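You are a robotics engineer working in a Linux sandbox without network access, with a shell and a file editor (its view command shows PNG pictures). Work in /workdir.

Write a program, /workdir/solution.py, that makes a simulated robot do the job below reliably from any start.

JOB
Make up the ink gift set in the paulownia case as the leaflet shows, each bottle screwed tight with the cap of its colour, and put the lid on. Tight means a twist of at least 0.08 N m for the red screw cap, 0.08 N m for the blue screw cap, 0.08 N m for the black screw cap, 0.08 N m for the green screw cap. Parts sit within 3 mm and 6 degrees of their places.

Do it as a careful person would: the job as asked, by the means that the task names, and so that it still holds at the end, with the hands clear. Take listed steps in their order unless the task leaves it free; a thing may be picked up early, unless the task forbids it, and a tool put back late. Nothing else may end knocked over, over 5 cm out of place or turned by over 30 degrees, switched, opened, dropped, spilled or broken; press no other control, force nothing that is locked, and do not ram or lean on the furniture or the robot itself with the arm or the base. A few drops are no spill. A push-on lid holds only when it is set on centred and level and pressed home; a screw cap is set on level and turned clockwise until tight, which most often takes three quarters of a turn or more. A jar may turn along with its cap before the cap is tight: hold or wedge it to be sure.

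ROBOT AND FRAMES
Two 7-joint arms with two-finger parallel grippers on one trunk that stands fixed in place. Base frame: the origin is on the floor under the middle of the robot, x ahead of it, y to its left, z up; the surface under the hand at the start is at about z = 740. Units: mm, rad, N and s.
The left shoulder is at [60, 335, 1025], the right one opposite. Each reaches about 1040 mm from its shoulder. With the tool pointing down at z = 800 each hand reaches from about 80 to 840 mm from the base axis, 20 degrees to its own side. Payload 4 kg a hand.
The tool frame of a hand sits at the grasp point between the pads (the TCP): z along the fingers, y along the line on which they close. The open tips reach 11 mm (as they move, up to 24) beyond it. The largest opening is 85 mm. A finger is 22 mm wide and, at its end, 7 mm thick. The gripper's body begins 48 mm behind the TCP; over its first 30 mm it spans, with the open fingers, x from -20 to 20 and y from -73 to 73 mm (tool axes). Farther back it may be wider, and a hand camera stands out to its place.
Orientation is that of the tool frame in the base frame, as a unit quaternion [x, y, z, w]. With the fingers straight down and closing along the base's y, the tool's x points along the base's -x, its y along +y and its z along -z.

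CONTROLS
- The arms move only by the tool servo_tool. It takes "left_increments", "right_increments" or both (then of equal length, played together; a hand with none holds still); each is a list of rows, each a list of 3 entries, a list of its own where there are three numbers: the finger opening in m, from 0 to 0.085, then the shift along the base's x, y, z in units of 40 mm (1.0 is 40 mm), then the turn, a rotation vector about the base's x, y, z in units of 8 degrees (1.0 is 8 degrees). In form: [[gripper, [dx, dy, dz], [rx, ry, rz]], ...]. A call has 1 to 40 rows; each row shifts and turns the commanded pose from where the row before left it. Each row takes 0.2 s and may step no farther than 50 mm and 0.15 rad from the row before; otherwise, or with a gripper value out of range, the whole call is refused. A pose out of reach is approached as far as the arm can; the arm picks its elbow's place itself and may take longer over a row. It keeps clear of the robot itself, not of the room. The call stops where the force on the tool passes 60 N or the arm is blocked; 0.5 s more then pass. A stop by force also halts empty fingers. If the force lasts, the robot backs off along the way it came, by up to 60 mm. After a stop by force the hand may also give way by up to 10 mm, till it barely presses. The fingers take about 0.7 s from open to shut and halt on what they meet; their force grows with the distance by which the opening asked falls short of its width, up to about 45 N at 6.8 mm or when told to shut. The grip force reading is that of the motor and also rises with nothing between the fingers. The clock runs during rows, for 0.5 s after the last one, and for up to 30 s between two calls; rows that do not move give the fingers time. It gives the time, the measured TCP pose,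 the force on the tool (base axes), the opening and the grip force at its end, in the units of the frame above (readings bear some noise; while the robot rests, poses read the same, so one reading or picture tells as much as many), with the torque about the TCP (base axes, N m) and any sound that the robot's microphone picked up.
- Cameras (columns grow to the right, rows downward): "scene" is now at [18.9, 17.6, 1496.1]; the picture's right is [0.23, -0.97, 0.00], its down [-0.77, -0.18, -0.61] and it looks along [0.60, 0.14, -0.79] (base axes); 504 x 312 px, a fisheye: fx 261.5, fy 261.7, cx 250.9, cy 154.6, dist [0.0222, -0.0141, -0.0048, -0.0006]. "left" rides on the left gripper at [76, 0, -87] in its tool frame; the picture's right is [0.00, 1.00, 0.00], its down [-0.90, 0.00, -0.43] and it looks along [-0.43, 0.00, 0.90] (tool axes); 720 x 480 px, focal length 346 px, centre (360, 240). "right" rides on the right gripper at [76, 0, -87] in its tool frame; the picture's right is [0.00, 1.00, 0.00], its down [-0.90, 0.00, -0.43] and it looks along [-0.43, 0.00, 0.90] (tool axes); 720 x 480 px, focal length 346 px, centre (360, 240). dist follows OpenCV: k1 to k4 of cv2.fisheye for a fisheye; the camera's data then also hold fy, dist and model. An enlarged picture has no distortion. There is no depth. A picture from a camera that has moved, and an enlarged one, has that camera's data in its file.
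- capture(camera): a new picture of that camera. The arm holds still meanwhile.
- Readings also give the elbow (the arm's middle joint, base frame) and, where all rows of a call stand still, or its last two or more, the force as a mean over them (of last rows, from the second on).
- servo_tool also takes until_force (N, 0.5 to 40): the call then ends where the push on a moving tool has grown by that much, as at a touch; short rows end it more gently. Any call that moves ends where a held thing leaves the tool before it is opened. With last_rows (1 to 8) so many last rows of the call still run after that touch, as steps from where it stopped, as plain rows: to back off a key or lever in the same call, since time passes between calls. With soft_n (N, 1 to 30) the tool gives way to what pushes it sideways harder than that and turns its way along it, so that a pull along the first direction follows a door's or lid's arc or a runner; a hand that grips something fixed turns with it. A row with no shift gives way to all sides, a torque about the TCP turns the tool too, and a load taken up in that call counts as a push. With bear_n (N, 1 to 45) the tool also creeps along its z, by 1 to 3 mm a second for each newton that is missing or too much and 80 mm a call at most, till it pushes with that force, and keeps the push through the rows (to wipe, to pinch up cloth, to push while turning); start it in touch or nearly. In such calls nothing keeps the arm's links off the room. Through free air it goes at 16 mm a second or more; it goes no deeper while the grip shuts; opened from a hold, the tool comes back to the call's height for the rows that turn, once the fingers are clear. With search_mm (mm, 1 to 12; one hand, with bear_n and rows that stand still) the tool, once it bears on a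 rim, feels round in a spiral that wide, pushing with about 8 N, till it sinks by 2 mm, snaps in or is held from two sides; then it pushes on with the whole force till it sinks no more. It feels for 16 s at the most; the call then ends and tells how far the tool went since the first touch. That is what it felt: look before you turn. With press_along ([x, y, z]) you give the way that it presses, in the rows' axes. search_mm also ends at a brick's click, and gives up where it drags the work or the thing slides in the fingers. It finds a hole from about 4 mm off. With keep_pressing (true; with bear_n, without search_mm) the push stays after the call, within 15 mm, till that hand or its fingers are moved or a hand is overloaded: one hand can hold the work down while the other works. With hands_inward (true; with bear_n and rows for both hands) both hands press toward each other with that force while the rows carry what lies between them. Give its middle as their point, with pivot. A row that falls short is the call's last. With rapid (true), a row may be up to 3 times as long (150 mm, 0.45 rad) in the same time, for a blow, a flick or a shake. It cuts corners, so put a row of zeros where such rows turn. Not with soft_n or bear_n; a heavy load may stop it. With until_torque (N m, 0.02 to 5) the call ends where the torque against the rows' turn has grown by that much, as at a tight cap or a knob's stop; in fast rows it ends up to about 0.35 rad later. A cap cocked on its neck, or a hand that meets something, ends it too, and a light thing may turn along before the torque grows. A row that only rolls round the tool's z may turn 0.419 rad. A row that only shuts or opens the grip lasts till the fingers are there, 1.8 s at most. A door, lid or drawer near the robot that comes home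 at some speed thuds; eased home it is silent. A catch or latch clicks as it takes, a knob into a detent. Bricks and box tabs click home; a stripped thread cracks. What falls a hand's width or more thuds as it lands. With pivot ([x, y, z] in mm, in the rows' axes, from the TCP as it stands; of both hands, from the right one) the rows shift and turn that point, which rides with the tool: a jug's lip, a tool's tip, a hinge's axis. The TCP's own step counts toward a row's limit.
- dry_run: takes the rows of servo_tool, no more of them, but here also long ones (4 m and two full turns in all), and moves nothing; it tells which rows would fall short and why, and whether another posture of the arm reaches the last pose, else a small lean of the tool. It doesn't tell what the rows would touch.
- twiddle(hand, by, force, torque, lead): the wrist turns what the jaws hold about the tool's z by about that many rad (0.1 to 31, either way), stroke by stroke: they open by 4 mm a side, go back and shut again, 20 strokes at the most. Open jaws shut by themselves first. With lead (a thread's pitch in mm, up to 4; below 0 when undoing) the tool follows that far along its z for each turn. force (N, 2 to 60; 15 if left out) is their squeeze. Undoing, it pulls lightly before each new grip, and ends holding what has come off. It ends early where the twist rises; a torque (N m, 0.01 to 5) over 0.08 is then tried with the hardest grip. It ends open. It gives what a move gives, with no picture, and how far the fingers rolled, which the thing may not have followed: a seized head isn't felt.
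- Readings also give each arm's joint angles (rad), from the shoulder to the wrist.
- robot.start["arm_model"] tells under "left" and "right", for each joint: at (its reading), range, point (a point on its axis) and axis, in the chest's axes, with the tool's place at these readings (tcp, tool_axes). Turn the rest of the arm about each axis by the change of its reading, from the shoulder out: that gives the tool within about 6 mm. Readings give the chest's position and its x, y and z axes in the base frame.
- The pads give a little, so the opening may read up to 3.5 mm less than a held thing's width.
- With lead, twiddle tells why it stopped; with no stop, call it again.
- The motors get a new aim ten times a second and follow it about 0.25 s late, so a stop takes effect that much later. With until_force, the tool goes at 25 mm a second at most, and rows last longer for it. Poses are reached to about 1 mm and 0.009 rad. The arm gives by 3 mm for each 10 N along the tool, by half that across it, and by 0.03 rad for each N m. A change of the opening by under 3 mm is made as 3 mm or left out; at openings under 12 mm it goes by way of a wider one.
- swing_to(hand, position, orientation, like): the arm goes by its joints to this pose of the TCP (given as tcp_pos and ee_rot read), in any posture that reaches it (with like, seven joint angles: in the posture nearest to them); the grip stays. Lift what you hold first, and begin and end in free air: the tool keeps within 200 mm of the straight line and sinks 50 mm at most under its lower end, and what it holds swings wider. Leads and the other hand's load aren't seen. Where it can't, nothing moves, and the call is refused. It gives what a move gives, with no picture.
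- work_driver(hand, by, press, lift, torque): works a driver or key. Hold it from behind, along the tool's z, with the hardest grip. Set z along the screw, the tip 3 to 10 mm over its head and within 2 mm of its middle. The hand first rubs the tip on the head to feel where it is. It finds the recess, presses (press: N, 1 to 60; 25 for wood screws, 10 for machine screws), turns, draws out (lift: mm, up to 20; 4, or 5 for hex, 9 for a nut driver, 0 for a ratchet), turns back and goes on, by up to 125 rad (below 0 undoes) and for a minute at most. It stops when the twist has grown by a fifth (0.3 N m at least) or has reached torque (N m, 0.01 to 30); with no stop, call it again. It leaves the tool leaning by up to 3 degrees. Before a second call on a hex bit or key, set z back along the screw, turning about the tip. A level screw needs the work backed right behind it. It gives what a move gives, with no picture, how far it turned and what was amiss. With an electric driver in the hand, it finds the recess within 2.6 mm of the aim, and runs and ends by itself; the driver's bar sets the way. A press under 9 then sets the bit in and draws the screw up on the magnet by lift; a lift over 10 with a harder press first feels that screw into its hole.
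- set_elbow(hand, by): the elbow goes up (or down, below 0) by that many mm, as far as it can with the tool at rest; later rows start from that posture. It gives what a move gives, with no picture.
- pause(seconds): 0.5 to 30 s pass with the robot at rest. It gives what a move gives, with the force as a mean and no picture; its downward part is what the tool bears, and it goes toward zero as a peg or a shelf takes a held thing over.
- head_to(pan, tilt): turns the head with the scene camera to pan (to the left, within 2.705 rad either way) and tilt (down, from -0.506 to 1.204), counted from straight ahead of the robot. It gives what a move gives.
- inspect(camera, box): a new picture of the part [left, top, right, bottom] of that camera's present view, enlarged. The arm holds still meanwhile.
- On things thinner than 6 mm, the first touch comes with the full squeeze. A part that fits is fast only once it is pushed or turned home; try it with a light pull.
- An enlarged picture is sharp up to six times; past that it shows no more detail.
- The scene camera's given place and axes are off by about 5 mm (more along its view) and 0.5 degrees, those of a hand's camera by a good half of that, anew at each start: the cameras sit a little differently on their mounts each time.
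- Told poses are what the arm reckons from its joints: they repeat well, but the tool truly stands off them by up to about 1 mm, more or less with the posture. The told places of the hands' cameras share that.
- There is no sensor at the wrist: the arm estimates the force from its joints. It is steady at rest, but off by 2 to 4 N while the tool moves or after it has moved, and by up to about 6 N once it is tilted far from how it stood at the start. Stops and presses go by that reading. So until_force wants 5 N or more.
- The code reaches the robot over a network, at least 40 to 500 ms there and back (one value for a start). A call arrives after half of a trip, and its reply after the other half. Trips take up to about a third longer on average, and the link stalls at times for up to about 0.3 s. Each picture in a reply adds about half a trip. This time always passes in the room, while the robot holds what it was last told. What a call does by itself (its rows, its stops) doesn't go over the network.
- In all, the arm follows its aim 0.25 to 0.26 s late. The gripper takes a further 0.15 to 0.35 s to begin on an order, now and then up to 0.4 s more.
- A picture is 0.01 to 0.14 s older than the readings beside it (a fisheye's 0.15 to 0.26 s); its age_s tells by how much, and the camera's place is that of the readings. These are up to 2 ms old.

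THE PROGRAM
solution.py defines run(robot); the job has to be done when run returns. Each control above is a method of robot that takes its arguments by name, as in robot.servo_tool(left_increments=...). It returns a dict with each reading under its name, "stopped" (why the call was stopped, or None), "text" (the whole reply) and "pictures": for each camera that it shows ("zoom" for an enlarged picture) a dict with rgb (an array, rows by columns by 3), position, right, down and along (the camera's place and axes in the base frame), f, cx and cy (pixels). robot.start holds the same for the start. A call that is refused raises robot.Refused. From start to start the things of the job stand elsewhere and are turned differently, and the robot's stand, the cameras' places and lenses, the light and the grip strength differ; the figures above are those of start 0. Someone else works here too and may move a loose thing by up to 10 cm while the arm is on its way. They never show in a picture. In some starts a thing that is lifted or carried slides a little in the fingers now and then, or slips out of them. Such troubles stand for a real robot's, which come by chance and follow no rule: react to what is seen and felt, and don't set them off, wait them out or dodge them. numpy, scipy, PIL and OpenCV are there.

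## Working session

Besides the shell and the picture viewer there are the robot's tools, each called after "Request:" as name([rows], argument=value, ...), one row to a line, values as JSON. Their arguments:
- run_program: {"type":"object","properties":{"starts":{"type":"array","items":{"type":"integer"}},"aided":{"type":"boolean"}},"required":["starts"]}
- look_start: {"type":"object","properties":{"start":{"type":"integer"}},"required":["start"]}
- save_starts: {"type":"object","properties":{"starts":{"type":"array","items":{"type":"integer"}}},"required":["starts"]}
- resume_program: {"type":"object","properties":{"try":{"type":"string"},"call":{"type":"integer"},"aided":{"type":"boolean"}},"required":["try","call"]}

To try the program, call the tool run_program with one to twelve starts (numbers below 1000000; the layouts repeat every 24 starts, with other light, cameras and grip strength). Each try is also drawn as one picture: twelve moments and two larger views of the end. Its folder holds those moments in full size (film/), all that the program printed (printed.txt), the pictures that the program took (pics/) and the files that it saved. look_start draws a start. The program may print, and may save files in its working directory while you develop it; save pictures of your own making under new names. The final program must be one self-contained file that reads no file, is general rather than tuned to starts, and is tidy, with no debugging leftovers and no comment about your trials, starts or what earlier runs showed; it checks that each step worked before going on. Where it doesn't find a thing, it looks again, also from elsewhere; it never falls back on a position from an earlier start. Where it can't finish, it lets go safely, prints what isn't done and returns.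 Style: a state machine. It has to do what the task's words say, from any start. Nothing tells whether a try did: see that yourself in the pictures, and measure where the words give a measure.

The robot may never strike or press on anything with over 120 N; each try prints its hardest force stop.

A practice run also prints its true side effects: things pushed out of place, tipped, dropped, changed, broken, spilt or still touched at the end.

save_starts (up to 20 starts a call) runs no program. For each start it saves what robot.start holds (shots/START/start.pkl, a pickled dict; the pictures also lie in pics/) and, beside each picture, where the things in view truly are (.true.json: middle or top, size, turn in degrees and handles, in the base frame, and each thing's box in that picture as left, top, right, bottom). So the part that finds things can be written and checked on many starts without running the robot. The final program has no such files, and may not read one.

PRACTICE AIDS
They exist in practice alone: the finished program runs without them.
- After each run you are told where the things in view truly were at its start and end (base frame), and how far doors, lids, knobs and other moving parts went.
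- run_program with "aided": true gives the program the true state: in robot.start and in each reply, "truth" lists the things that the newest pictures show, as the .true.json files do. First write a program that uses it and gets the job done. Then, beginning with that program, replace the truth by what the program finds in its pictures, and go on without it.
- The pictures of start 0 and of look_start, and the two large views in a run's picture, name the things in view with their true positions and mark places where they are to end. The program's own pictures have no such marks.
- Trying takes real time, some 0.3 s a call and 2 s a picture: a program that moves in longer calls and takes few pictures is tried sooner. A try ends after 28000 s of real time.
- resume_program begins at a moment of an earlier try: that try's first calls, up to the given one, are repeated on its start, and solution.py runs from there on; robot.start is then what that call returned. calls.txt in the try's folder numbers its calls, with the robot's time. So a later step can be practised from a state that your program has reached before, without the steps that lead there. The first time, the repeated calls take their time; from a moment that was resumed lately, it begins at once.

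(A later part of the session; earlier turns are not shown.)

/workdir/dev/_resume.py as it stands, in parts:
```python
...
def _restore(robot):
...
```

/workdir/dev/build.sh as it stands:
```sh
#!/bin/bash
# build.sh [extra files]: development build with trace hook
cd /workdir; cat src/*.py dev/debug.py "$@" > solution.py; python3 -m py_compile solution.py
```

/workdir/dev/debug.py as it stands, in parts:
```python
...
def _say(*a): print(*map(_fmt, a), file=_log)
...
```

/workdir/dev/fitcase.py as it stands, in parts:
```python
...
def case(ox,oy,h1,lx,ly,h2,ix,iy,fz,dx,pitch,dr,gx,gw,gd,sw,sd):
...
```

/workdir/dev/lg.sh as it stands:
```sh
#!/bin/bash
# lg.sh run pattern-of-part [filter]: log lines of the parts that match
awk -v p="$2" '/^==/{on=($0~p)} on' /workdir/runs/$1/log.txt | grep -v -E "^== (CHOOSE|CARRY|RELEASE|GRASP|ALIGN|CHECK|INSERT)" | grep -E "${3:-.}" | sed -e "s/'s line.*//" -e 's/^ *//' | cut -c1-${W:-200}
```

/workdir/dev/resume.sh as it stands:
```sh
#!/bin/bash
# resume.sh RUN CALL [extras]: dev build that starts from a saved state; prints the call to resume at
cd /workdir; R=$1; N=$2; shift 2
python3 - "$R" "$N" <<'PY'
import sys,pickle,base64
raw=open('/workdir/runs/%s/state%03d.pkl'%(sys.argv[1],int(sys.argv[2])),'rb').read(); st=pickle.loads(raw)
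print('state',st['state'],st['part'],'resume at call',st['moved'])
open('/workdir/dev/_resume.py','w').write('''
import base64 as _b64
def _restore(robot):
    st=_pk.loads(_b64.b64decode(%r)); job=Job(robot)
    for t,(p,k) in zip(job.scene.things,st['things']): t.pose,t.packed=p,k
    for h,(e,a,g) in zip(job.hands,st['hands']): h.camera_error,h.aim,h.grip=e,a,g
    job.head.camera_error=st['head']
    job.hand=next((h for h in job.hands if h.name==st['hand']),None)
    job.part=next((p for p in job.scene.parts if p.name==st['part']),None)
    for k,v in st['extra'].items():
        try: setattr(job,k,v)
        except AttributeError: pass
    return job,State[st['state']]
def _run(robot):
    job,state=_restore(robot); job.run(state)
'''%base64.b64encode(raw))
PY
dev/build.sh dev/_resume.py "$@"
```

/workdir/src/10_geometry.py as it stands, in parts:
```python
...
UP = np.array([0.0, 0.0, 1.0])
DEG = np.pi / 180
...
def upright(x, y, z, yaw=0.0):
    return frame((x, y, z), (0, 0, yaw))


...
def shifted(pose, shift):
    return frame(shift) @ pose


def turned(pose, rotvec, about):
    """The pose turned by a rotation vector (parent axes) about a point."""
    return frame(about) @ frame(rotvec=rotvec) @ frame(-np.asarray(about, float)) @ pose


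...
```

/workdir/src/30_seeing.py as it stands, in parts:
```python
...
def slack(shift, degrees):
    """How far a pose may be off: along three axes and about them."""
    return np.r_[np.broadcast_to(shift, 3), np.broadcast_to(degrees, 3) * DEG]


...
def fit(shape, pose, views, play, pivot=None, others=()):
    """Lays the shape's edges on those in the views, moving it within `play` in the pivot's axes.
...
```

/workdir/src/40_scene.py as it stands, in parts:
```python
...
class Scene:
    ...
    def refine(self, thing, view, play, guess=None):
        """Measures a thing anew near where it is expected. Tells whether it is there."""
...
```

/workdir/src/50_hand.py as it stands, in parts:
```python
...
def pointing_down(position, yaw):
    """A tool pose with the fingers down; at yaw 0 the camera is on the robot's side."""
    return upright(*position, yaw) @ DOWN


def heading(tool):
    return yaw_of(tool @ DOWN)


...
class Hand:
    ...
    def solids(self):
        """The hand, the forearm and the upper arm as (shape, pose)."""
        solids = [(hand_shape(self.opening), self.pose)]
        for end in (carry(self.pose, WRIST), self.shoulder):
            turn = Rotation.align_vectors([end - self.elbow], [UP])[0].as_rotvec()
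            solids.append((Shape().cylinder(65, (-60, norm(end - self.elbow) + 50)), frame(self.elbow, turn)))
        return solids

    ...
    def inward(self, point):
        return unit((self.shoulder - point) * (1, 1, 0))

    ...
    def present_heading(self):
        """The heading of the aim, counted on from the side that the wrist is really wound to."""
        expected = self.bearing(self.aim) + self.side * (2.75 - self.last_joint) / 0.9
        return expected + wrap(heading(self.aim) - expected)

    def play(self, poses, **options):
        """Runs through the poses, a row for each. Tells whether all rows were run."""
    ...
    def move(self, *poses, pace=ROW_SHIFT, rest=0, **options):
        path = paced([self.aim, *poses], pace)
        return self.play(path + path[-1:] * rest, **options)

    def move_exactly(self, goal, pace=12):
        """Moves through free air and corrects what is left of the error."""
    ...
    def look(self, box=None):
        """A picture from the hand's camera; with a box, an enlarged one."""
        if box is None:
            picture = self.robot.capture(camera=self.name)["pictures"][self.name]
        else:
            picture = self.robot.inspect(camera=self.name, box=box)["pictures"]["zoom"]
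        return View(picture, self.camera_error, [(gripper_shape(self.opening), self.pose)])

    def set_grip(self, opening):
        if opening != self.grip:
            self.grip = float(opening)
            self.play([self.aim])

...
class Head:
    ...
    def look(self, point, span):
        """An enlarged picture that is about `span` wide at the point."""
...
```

Request:
resume_program(try="012_start22", call=312, aided=true)

```text
start 22: the program ran to its end; ended at 624 s after 62 calls; force stops 0; side effects: none; picture: runs/014_start22/film.png
truly, at the start (base frame, mm): long divider middle [802.0, 197.0, 763.0], turned -91.0 degrees; short divider middle [760.0, 288.0, 763.0], turned -1.0 degrees; short divider middle [759.0, 228.0, 763.0], turned -1.0 degrees; short divider middle [758.0, 168.0, 763.0], turned -1.0 degrees; short divider middle [757.0, 108.0, 763.0], turned -1.0 degrees; square red ink bottle middle [537.0, 275.0, 765.0], turned -106.0 degrees; square blue ink bottle middle [676.0, 448.0, 765.0], turned -85.0 degrees; square black ink bottle middle [434.0, 77.0, 765.0], turned 111.0 degrees; square green ink bottle middle [440.0, 253.0, 765.0], turned -82.0 degrees; porcelain rinse cup middle [662.0, -184.0, 764.0], turned -55.0 degrees; flocked pen bed middle [552.0, -280.0, 752.0], turned -94.0 degrees; gift glass pen middle [700.0, -42.0, 757.0], turned -107.0 degrees; paulownia case lid middle [798.0, -396.0, 766.0], turned -106.0 degrees; red screw cap middle [474.0, -351.0, 748.0], turned -175.0 degrees; blue screw cap middle [444.0, -221.0, 748.0], turned 131.0 degrees; black screw cap middle [622.0, -461.0, 748.0], turned -112.0 degrees
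truly, at the end (base frame, mm): long divider middle [615.0, 2.0, 760.0], turned -92.0 degrees; short divider middle [593.0, 77.0, 760.0], turned -3.0 degrees; short divider middle [591.0, 28.0, 760.0], turned -2.0 degrees; short divider middle [589.0, -21.0, 760.0], turned -3.0 degrees; short divider middle [759.0, 108.0, 763.0], turned 0.0 degrees; square red ink bottle middle [594.0, 101.0, 770.0], turned -94.0 degrees; square blue ink bottle middle [593.0, 53.0, 770.0], turned -92.0 degrees; square black ink bottle middle [591.0, 4.0, 770.0], turned -93.0 degrees; square green ink bottle middle [588.0, -45.0, 770.0], turned -92.0 degrees; porcelain rinse cup middle [662.0, -184.0, 764.0], turned -55.0 degrees; flocked pen bed middle [635.0, 1.0, 757.0], turned -92.0 degrees; gift glass pen middle [634.0, 0.0, 767.0], turned -92.0 degrees; paulownia case lid middle [798.0, -396.0, 766.0], turned -106.0 degrees; red screw cap middle [594.0, 101.0, 791.0], turned 32.0 degrees; blue screw cap middle [444.0, -221.0, 748.0], turned 131.0 degrees; green screw cap middle [488.0, -55.0, 748.0], turned 42.0 degrees
```

```bash
cd /workdir; cut -c1-160 runs/014_start22/log.txt; cat runs/014_start22/printed.txt
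```

```text
press [586.0 97.7 815.3] [-0.60 -3.80 20.4] [-0.14 0.63 0.12]
roll 0.70 True [586.7 97.7 814.8] 800.20 [-0.40 -2.50 16.8] [-0.12 0.39 0.06] wind 267.63
roll 1.40 True [586.9 97.9 814.3] 799.90 [-1.70 -3.10 17.4] [0.08 0.31 0.02] wind 307.76
roll 2.10 True [587.2 98.2 813.9] 799.60 [-1.60 -1.40 16.1] [-0.30 0.13 0.06] wind 347.98
case [605.7 -0.79 738.8 0.00 0.05 -90.8] 0.96
[585.5 97.6 814.1] [2.60 2.70 -1.80] [-0.09 0.12 0.06]
roll 2.10 True [584.9 97.3 844.3] 843.90 [-0.10 -0.60 -2.10] [0.19 0.20 -0.06] wind 27.29
case [605.4 -0.47 739.4 0.00 0.02 -90.6] 0.96
   refine [0.68 -0.45 2.09 0.00 0.00 0.00] 0.82 T:[0.09 0.05 -1.00] yaw -4.6 tilt 0 d001
cap [0.68 -0.45 5.09 0.00 0.00 0.00]
closed [586.6 97.3 814.9] [0.60 0.50 1.00] [-0.05 0.29 -0.02]
press [587.1 97.9 814.5] [-1.90 -1.90 18.1] [-0.16 0.35 -0.06]
roll 2.80 True [587.9 97.6 814.1] 799.60 [-0.10 0.00 17.6] [-0.27 0.28 -0.13] wind 67.20
   stopped in row 7 (right hand): the torque grew by the amount asked; the commanded pose is now the measured one
roll 3.15 False [587.9 97.2 814.1] 814.10 [-0.20 0.20 -1.20] [0.06 0.21 0.08] wind 87.20
   stopped in row 7 (right hand): the torque grew by the amount asked; the commanded pose is now the measured one
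case [610.1 -4.68 740.3 -0.00 -0.00 -90.8] 0.84
press [588.8 98.4 813.8] [-4.80 -4.20 17.6] [-0.09 0.38 0.03]
roll 3.85 True [588.8 98.8 813.0] 798.80 [-3.20 -1.90 17.8] [-0.42 0.37 0.10] wind 127.69
roll 4.55 True [588.8 99.4 812.6] 798.50 [-4.90 -2.50 17.7] [-0.09 0.53 0.00] wind 167.50
roll 5.25 True [588.8 100.3 812.0] 798.20 [-3.00 1.60 19.1] [-0.27 0.12 -0.08] wind 207.78
roll 5.95 True [589.3 100.9 811.6] 797.90 [-3.50 1.30 15.7] [-0.29 -0.04 0.02] wind 247.66
roll 6.65 True [589.8 101.0 811.2] 797.60 [0.80 3.40 14.1] [-0.27 0.46 0.15] wind 287.55
roll 7.35 True [590.8 101.0 810.7] 797.30 [1.70 1.10 14.3] [-0.21 0.43 0.05] wind 327.97
case [607.8 -1.23 738.7 0.01 0.04 -91.3] 1.00
[588.7 98.7 810.8] [1.70 3.80 1.00] [0.08 0.35 0.06]
roll 7.35 True [588.4 97.2 840.4] 840.70 [1.70 1.00 -3.00] [-0.17 0.22 -0.04] wind 29.88
case [607.2 0.38 739.5 0.02 0.03 -91.1] 0.91
   refine [1.06 -0.56 0.06 0.00 0.00 0.00] 0.78 T:[-0.40 0.68 -0.92] yaw -66.1 tilt 0 d002
cap [1.06 -0.56 3.06 0.00 0.00 0.00]
closed [588.9 98.4 811.5] [0.60 1.30 -1.70] [-0.21 0.11 0.15]
press [589.7 99.0 811.1] [-3.60 -2.60 17.8] [-0.41 0.28 0.14]
roll 8.05 True [590.4 99.0 810.6] 796.20 [-1.40 -1.60 18.0] [-0.43 0.46 0.11] wind 69.87
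roll 8.75 True [590.5 99.5 810.1] 795.90 [-1.60 -1.90 17.2] [-0.06 0.18 0.10] wind 110.09
roll 9.45 True [590.7 99.6 809.8] 795.60 [-1.30 -0.40 15.6] [-0.10 0.36 0.00] wind 150.14
roll 10.15 True [590.8 100.1 809.3] 795.30 [-0.50 -0.40 14.6] [-0.11 0.37 -0.11] wind 190.43
roll 10.85 True [590.8 100.6 808.7] 795.00 [-2.40 0.30 16.8] [-0.08 0.02 0.06] wind 230.56
roll 11.55 True [591.1 100.8 808.2] 794.70 [-1.40 1.20 14.8] [-0.27 0.24 0.02] wind 270.63
roll 12.25 True [591.8 100.9 808.0] 794.40 [2.10 0.90 13.8] [0.01 0.22 -0.08] wind 310.59
   stopped in row 7 (right hand): the torque grew by the amount asked; the commanded pose is now the measured one
roll 12.63 False [591.2 100.2 807.8] 807.80 [1.30 -0.40 -1.40] [0.04 0.43 0.06] wind 332.29
   stopped in row 7 (right hand): the torque grew by the amount asked; the commanded pose is now the measured one
case [609.0 -1.34 738.9 0.02 0.04 -91.6] 0.99
press [592.6 101.4 807.7] [-3.10 -4.40 17.0] [-0.09 0.55 0.09]
case [609.5 -1.41 738.7 0.02 0.05 -91.7] 0.99
[592.0 100.8 807.9] [1.80 -0.20 -0.50] [0.10 0.30 0.07]
roll 12.63 True [591.3 100.4 837.3] 837.70 [1.30 1.90 -1.00] [-0.20 0.37 0.04] wind 34.65
case [609.5 2.28 739.5 0.03 0.02 -91.8] 0.93
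   refine [0.49 -0.41 -1.89 0.00 0.00 -0.00] 0.81 T:[-0.87 0.36 0.11] yaw -124.8 tilt 0 d003
cap [0.49 -0.41 1.11 0.00 0.00 -0.00]
closed [591.8 101.2 810.1] [-0.20 1.30 -0.20] [-0.13 0.01 0.20]
press [592.9 101.4 809.7] [-4.00 -1.20 19.3] [-0.26 0.21 0.19]
   stopped in row 4 (right hand): the torque grew by the amount asked; the commanded pose is now the measured one
roll 12.83 False [593.5 100.8 808.6] 808.60 [-0.40 2.00 0.00] [-0.27 0.18 0.02] wind 46.00
   stopped in row 4 (right hand): the torque grew by the amount asked; the commanded pose is now the measured one
case [609.6 2.57 739.6 0.02 0.03 -92.0] 0.90
press [594.4 101.7 808.3] [-4.50 -1.90 19.6] [-0.48 0.36 0.03]
case [609.7 2.78 739.5 0.02 0.03 -92.0] 0.92
[594.2 101.5 808.5] [-0.50 2.30 2.20] [-0.27 0.11 0.02]
case [609.9 2.87 739.5 0.00 0.02 -92.0] 0.91
   refine [0.29 0.01 -1.19 0.00 -0.00 -0.00] 0.82 T:[-0.59 0.21 -0.18] yaw -124.0 tilt 0 d004
cap [0.29 0.01 0.81 0.00 -0.00 -0.00]
```

```bash
cd /workdir && tail -2 runs/014_start22/calls.txt; ls runs/014_start22/film; cat > dev/x_screw2.py <<'EOF'
def _run(robot):
    job,state=_restore(robot); h=job.hand; case=job.scene.case; cap=job.part
    h.aim=h.pose.copy(); h.grip=35; case.pose=upright(609.9,2.8,740,-92*DEG)
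    def roll(step,n,rest=0,**o):
        a=h.present_heading()
        ps=[turned(h.aim,UP*step*k,h.aim[:3,3]) for k in range(1,n+1)]
        ok=h.play(ps+ps[-1:]*rest,**o)
        _say('roll',o,float(a-h.present_heading()),ok,h.pose[:3,3],h.force,h.torque)
        return ok
    def see():
        v=h.look(); p,s=fit(case.shape,case.pose,[v],slack((6,6,1.5),(0.2,0.2,8)),h.pose,job.scene.solids(case)); _say('case',p,float(s)); return v,p
    def press():
        h.move(shifted(h.aim,UP*(h.pose[2,3]-h.aim[2,3]-15)+1.3*h.inward(h.aim[:3,3])),pace=4,rest=3); _say('press',h.pose[:3,3],h.force,h.torque)
    for trial in range(5):
        v,p=see(); cap.pose=shifted(p@cap.place,1*UP); job.scene.refine(cap,v,slack((1.5,1.5,4),0.1))
        tool=pointing_down(cap.position+UP*26.6,heading(h.aim))
        h.move_exactly(shifted(tool,18*UP)); h.move(tool,pace=8,rest=2)
        h.set_grip(18); press()
        if trial==0:
            for k in range(8): roll(-0.04,1)
        else:
            roll(-0.05,10,until_torque=[0,0.35,0.45,0.55,0.7][trial])
        h.move(shifted(h.aim,UP*(h.pose[2,3]-h.aim[2,3])),pace=4,rest=2)
        h.set_grip(35); h.move(shifted(h.aim,30*UP),pace=12,rest=2)
    see()
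EOF
dev/resume.sh 012_start22 312 dev/x_screw2.py
```

```text
373 624.2 s servo_tool
374 624.3 s capture
00_505s.png
01_505s.png
02_532s.png
03_532s.png
04_560s.png
05_560s.png
06_592s.png
07_592s.png
08_624s.png
09_624s.png
10_624s.png
11_624s.png
state SCREW red cap resume at call 312
```

Request:
resume_program(try="014_start22", call=372, aided=true)

```text
start 22: the program ran to its end; ended at 698 s after 56 calls; force stops 0; side effects: none; picture: runs/015_start22/film.png
truly, at the start (base frame, mm): long divider middle [802.0, 197.0, 763.0], turned -91.0 degrees; short divider middle [760.0, 288.0, 763.0], turned -1.0 degrees; short divider middle [759.0, 228.0, 763.0], turned -1.0 degrees; short divider middle [758.0, 168.0, 763.0], turned -1.0 degrees; short divider middle [757.0, 108.0, 763.0], turned -1.0 degrees; square red ink bottle middle [537.0, 275.0, 765.0], turned -106.0 degrees; square blue ink bottle middle [676.0, 448.0, 765.0], turned -85.0 degrees; square black ink bottle middle [434.0, 77.0, 765.0], turned 111.0 degrees; square green ink bottle middle [440.0, 253.0, 765.0], turned -82.0 degrees; porcelain rinse cup middle [662.0, -184.0, 764.0], turned -55.0 degrees; flocked pen bed middle [552.0, -280.0, 752.0], turned -94.0 degrees; gift glass pen middle [700.0, -42.0, 757.0], turned -107.0 degrees; paulownia case lid middle [798.0, -396.0, 766.0], turned -106.0 degrees; red screw cap middle [474.0, -351.0, 748.0], turned -175.0 degrees; blue screw cap middle [444.0, -221.0, 748.0], turned 131.0 degrees; black screw cap middle [622.0, -461.0, 748.0], turned -112.0 degrees
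truly, at the end (base frame, mm): long divider middle [606.0, 1.0, 760.0], turned -96.0 degrees; short divider middle [588.0, 76.0, 760.0], turned -6.0 degrees; short divider middle [584.0, 28.0, 760.0], turned -6.0 degrees; short divider middle [579.0, -21.0, 760.0], turned -6.0 degrees; short divider middle [759.0, 108.0, 763.0], turned 0.0 degrees; square red ink bottle middle [591.0, 100.0, 770.0], turned -98.0 degrees; square blue ink bottle middle [587.0, 52.0, 770.0], turned -96.0 degrees; square black ink bottle middle [582.0, 4.0, 770.0], turned -96.0 degrees; square green ink bottle middle [577.0, -45.0, 770.0], turned -95.0 degrees; porcelain rinse cup middle [662.0, -184.0, 764.0], turned -55.0 degrees; flocked pen bed middle [626.0, -2.0, 757.0], turned -95.0 degrees; gift glass pen middle [625.0, -2.0, 767.0], turned -95.0 degrees; paulownia case lid middle [798.0, -396.0, 766.0], turned -106.0 degrees; red screw cap middle [591.0, 100.0, 791.0], turned 28.0 degrees; blue screw cap middle [444.0, -221.0, 748.0], turned 131.0 degrees; green screw cap middle [488.0, -55.0, 748.0], turned 42.0 degrees
```

```bash
cd /workdir; grep -v "stopped in" runs/015_start22/log.txt| cut -c1-160 ; cat runs/015_start22/printed.txt; ls runs/015_start22/film
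```

```text
case [609.5 3.11 740.0 0.00 -0.01 -92.1] 0.89
   refine [0.33 -0.14 -0.07 -0.00 0.00 0.00] 0.82 T:[-1.10 0.44 0.33] yaw -124.1 tilt 0 d001
press [593.7 101.4 810.9] [-0.50 -0.80 16.8] [-0.27 0.53 0.13]
roll {} 0.04 True [593.7 101.7 810.6] [-2.10 -2.40 16.2] [-0.27 0.36 0.42]
roll {} 0.04 True [594.0 101.7 810.3] [0.30 -0.90 15.4] [-0.21 0.36 0.39]
roll {} 0.04 True [594.0 101.8 810.0] [-0.30 0.10 14.2] [-0.14 0.06 0.40]
roll {} 0.04 True [594.4 101.9 809.7] [-0.20 -0.90 14.9] [-0.23 0.27 0.28]
roll {} 0.04 True [594.5 101.9 809.4] [-0.10 -1.20 15.1] [-0.32 0.30 0.20]
roll {} 0.04 True [594.6 101.9 809.2] [1.20 -0.20 13.5] [-0.25 0.29 0.22]
roll {} 0.04 True [594.6 101.9 808.9] [2.00 -1.10 12.2] [-0.36 0.28 0.23]
roll {} 0.04 True [594.8 101.9 808.7] [0.00 -0.30 11.9] [-0.48 0.21 0.18]
case [607.0 1.98 739.2 -0.00 0.02 -92.4] 0.95
   refine [0.26 0.07 -0.20 -0.00 0.00 -0.00] 0.82 T:[-0.74 0.47 -0.52] yaw -123.4 tilt 0 d002
press [592.1 100.9 808.8] [-2.50 -1.00 17.1] [-0.26 0.44 -0.05]
roll {'until_torque': 0.35} 0.12 False [592.5 100.5 807.6] [0.20 1.50 -0.20] [-0.19 0.39 -0.01]
case [607.2 2.42 739.4 -0.00 0.01 -92.5] 0.96
   refine [0.17 0.14 -0.15 0.00 -0.00 0.00] 0.85 T:[-0.33 0.02 -0.31] yaw -123.5 tilt 0 d003
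press [591.8 101.4 809.1] [-3.40 -1.10 18.9] [-0.31 0.27 -0.09]
roll {'until_torque': 0.45} 0.04 False [592.4 100.9 808.7] [-1.00 0.70 -0.90] [-0.14 0.19 -0.07]
case [607.4 2.77 739.4 -0.01 0.02 -92.6] 0.96
   refine [-0.31 0.11 -0.18 0.00 -0.00 0.00] 0.82 T:[-0.99 0.88 -0.31] yaw -125.6 tilt 0 d004
press [591.7 102.6 809.2] [-1.00 -1.30 18.4] [-0.22 0.52 0.09]
roll {'until_torque': 0.55} 0.50 True [592.5 102.4 806.3] [0.40 0.80 13.0] [-0.45 0.19 0.46]
case [602.4 3.26 740.3 0.01 -0.01 -94.3] 0.70
   refine [0.06 0.87 -0.17 -0.00 -0.00 0.00] 0.81 T:[-1.42 1.35 0.60] yaw -123.3 tilt 0 d005
press [590.5 103.2 809.7] [-2.10 -1.90 17.6] [-0.22 0.43 0.24]
roll {'until_torque': 0.7} 0.50 True [591.5 103.8 806.6] [0.90 0.50 13.1] [-0.24 0.52 0.40]
case [600.9 2.05 739.1 -0.04 0.01 -95.2] 0.91
00_505s.png
01_532s.png
02_532s.png
03_560s.png
04_592s.png
05_592s.png
06_625s.png
07_625s.png
08_658s.png
09_694s.png
10_694s.png
11_698s.png
```

View /workdir/runs/015_start22/film.png

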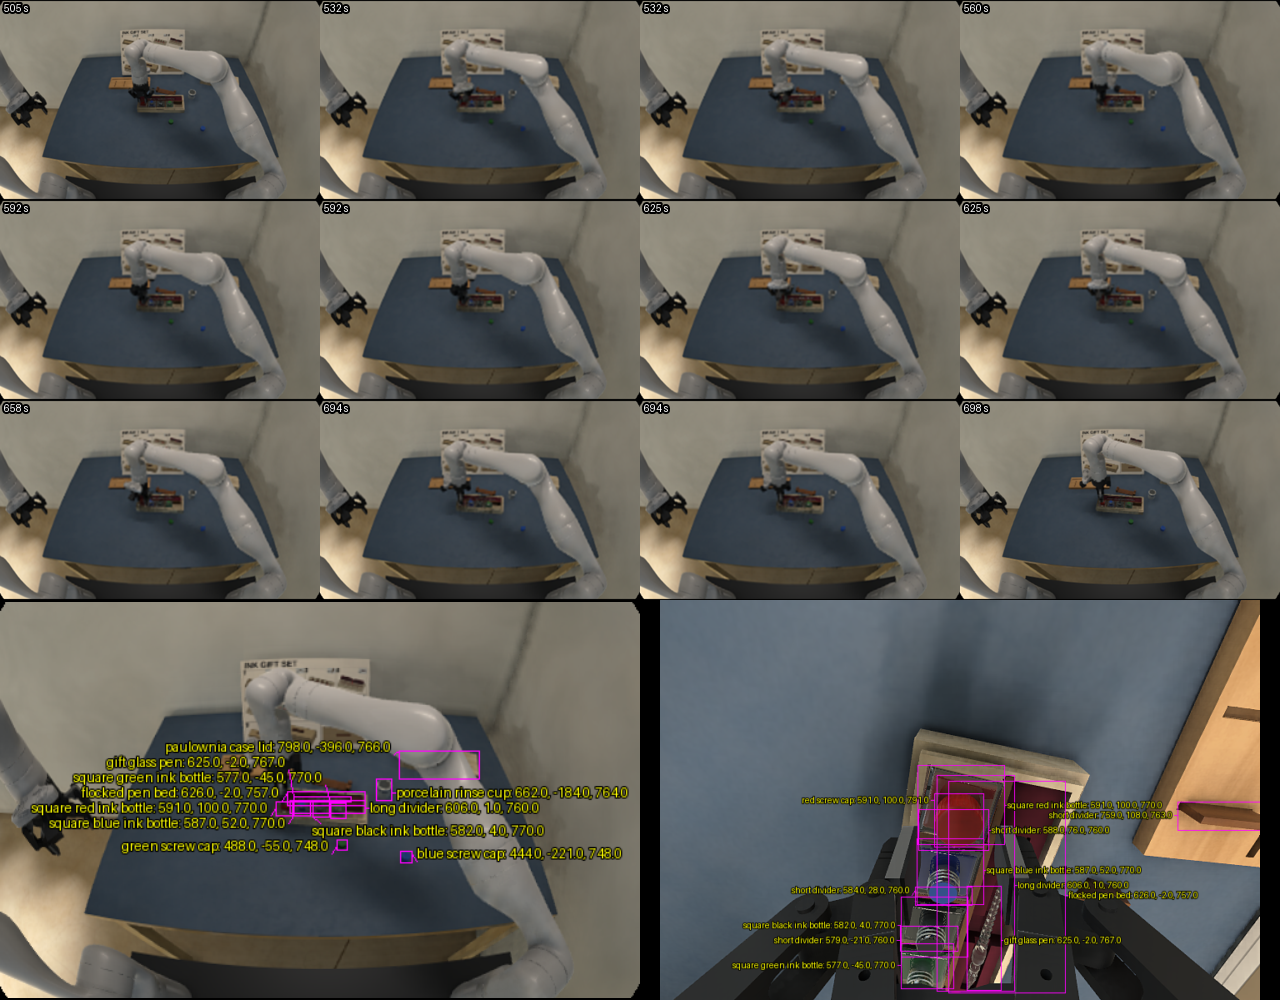

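```bash
cd /workdir && for s in 9 16; do echo start $s; W=130 dev/lg.sh 012_start$s 'long|bed|pen|red bottle|cap' '==|inhand|down|dip|wigg' | awk '/^inhand/{n++; if(n>2) next} /^==/{n=0} {print}' | sed -e 's/ d[0-9][0-9][0-9]//g' | head -44; done;  W=150 dev/lg.sh 012_start16 'short divider 4' | sed -e 's/ d[0-9][0-9][0-9]//g'
```

```text
start 9
== FIND long divider call 29 t 73
inhand [0.01 0.72 -0.04 -0.14 0.04 0.15] 0.88 T:[1.11 -0.19 -0.85] yaw 0.2 tilt 0
inhand [-0.00 0.74 -0.03 -0.14 0.09 0.12] 0.88 T:[1.12 -0.20 -0.86] yaw 0.2 tilt 0
dip 27.51 [0.32 0.10 27.3 0.18 -0.11 0.14] [0.40 0.00 -0.20] [-0.03 -0.02 0.02]
dip 24.23 [0.37 0.18 23.9 0.31 -0.13 0.08] [-0.10 0.30 0.40] [-0.08 -0.12 0.01]
down 0.69 [0.53 0.11 0.23 -0.10 -0.21 0.24] [-1.50 -0.90 5.20] [0.29 -0.03 0.04]
== FIND pen bed call 137 t 302
inhand [-0.62 -0.63 -0.23 -0.08 0.01 0.12] 0.81 T:[-1.20 -0.14 -1.29] yaw -0.1 tilt 0
inhand [-0.58 -0.64 -0.26 -0.08 -0.01 0.13] 0.81 T:[-1.21 -0.10 -1.29] yaw -0.1 tilt 0
dip 27.42 [0.17 0.27 27.2 0.37 -0.04 -0.03] [-0.10 0.20 -0.80] [-0.14 -0.32 0.06]
dip 24.31 [0.08 0.50 24.0 0.41 -0.09 -0.07] [-0.10 -1.50 0.60] [0.13 -0.31 0.02]
down 16.31 [0.43 0.44 15.9 0.33 -0.17 -0.07] [0.10 -0.70 0.40] [0.03 -0.31 0.13]
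== FIND pen call 164 t 358
dip 11.94 [0.45 -0.03 11.7 -0.28 -0.14 -0.08] [1.10 -1.30 -1.30] [0.20 0.02 0.02]
dip 8.64 [0.35 -0.13 8.42 -0.28 -0.14 -0.08] [1.10 -0.90 -0.50] [0.15 0.07 0.01]
down 5.14 [0.55 -0.33 4.92 -0.28 -0.14 -0.08] [0.10 -0.40 -0.10] [0.07 -0.08 0.01]
== FIND red bottle call 185 t 404
inhand [1.01 0.31 -0.04 0.03 0.02 -0.48] 0.53 T:[0.52 -0.76 -0.21] yaw 89.9 tilt 0
inhand [0.80 0.77 -1.66 0.01 1.22 0.16] 0.68 T:[0.60 -1.28 1.41] yaw 89.2 tilt 0
dip 27.20 [-0.41 0.39 27.1 -0.12 0.03 -0.06] [-0.80 -0.50 -1.80] [0.08 -0.22 0.02]
dip 24.10 [-0.51 0.39 24.0 -0.12 0.03 -0.06] [-0.30 -0.50 -1.90] [0.11 -0.15 0.05]
down 1.66 [-0.78 0.35 1.54 0.24 0.10 -0.17] [-1.40 0.40 9.10] [0.13 -0.15 0.04]
== FIND red cap call 322 t 714
inhand [0.26 0.48 0.11 0.02 0.02 0.00] 0.65 T:[-0.83 -0.48 -0.63] yaw 14.2 tilt 0
inhand [0.47 -0.43 0.15 -0.01 1.38 -0.00] 0.75 T:[-0.54 0.43 -0.66] yaw 14.2 tilt 0
dip 9.70 [0.23 0.22 9.63 0.22 -0.25 -0.12] [-0.10 -0.60 0.80] [0.00 -0.32 0.05]
dip 6.70 [0.33 0.52 6.63 0.22 -0.25 -0.12] [-0.60 -1.50 1.80] [0.08 -0.39 0.04]
== SCREW red cap call 338 t 751
start 16
== FIND long divider call 28 t 56
inhand [-0.23 0.58 -0.09 -0.12 0.03 -0.03] 0.85 T:[0.49 0.73 -0.55] yaw -0.5 tilt 0
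inhand [-0.26 0.57 -0.14 -0.10 0.08 -0.04] 0.85 T:[0.48 0.71 -0.49] yaw -0.5 tilt 0
dip 27.55 [-0.02 0.31 27.5 0.26 -0.03 0.04] [-1.20 1.30 -0.90] [-0.28 -0.33 0.14]
dip 24.27 [0.17 0.54 24.2 0.39 -0.04 0.06] [-0.80 0.90 -0.70] [-0.09 -0.28 0.11]
down 0.25 [0.91 0.58 0.16 0.14 0.04 -0.43] [-3.20 0.60 2.20] [-0.03 -0.39 0.16]
== FIND pen bed call 144 t 250
inhand [0.22 -0.63 -0.07 0.08 -0.14 0.15] 0.83 T:[0.19 0.83 -0.76] yaw 0.4 tilt 0
inhand [0.27 -0.57 -0.19 0.09 -0.28 0.09] 0.84 T:[0.16 0.81 -0.69] yaw 0.5 tilt 0
dip 28.05 [-0.28 0.37 27.7 0.08 0.16 -0.08] [1.30 0.20 1.80] [0.02 0.16 0.07]
dip 24.54 [-0.20 0.36 24.2 0.13 0.14 -0.06] [1.50 0.20 1.20] [-0.02 0.16 0.02]
down 16.74 [-0.00 0.03 16.4 0.13 0.14 -0.14] [0.30 -0.60 3.10] [0.00 0.02 0.07]
== FIND pen call 171 t 291
dip 11.37 [-0.34 -0.09 11.3 -0.10 -0.02 -0.14] [1.30 1.00 0.90] [-0.16 0.09 0.12]
dip 7.57 [-0.15 0.01 7.53 -0.10 -0.02 -0.14] [1.00 0.30 1.00] [-0.08 0.06 0.08]
down 4.26 [-0.11 -0.11 4.12 -0.19 -0.09 -0.21] [1.50 1.30 0.20] [-0.19 0.11 0.12]
== FIND red bottle call 194 t 332
inhand [1.02 -0.25 0.19 -0.00 0.03 -0.13] 0.58 T:[-0.67 0.37 0.77] yaw -87.3 tilt 0
inhand [1.58 -0.12 0.74 -0.02 0.22 1.44] 0.65 T:[-0.10 0.09 0.22] yaw -88.8 tilt 0
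dip 26.78 [-0.27 0.33 26.8 0.02 -0.01 0.24] [-0.60 1.90 -2.20] [-0.27 -0.23 0.16]
dip 22.88 [-0.17 -0.07 22.9 0.02 -0.01 0.24] [-0.10 1.50 -2.20] [-0.23 -0.16 0.16]
down 1.28 [-0.07 0.53 1.27 0.02 -0.01 0.24] [-2.40 4.00 5.80] [-0.31 -0.12 0.00]
== FIND red cap call 317 t 550
== STAGE red cap call 327 t 567
== FIND red cap call 331 t 576
inhand [0.83 -0.24 0.06 0.01 -0.01 0.00] 0.64 T:[0.98 0.40 -0.01] yaw -17.5 tilt 1
inhand [1.18 -0.23 0.11 0.00 0.17 -0.00] 0.74 T:[1.33 0.40 -0.04] yaw -17.5 tilt 1
dip 9.67 [-0.15 -0.31 9.64 0.14 -0.02 -0.11] [0.10 0.80 -3.50] [-0.13 -0.16 0.16]
dip 6.77 [0.15 0.08 6.74 0.14 -0.02 -0.11] [-0.60 0.80 -1.20] [-0.07 -0.30 0.13]
== SCREW red cap call 348 t 607
== FIND short divider 4 call 122 t 219
refine [-0.15 0.28 -0.07 -0.00 0.00 -0.02] 0.99 T:[0.55 -0.47 -0.16] yaw -0.0 tilt 0
grasp left [725.5 160.5 785.8] -178.01 [-0.00 0.01 0.00] True
refine [0.21 0.58 -0.08 -0.00 -0.00 -0.30] 0.85 T:[0.73 0.12 -0.23] yaw -0.3 tilt 0
closed 4.80 [-1.00 2.40 -1.10] [0.35 -0.81 -0.39 0.11 0.13 0.14]
anchor [0.04 -0.30 -0.68 -0.03 -0.03 0.02] 0.97
anchor [0.50 -0.27 -0.85 -0.04 -0.03 0.01] 1.00
inhand [0.00 -0.49 0.09 0.00 0.01 0.02] 0.75 T:[0.52 0.49 2.78] yaw 0.4 tilt 0
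inhand [-2.51 -0.55 6.89 0.01 -0.29 0.05] 0.87 T:[-2.06 0.57 -4.02] yaw 0.4 tilt 0
dip 27.51 [0.24 0.20 27.4 0.15 -0.15 -0.27] [-0.40 0.50 -2.20] [-0.17 -0.09 0.16]
dip 24.41 [-0.16 -0.00 24.3 0.15 -0.15 -0.27] [-1.40 0.10 -0.90] [-0.10 -0.27 0.14]
stopped in row 4 (left hand): FORCE
down 23.50 [0.42 -0.08 23.3 -0.08 -0.38 -0.16] [0.00 0.40 -2.40] [-0.09 -0.21 0.02]
refine [0.00 0.51 0.51 -0.15 -0.00 -0.07] 0.79 T:[-0.05 0.91 -22.2] yaw -0.4 tilt 12
```

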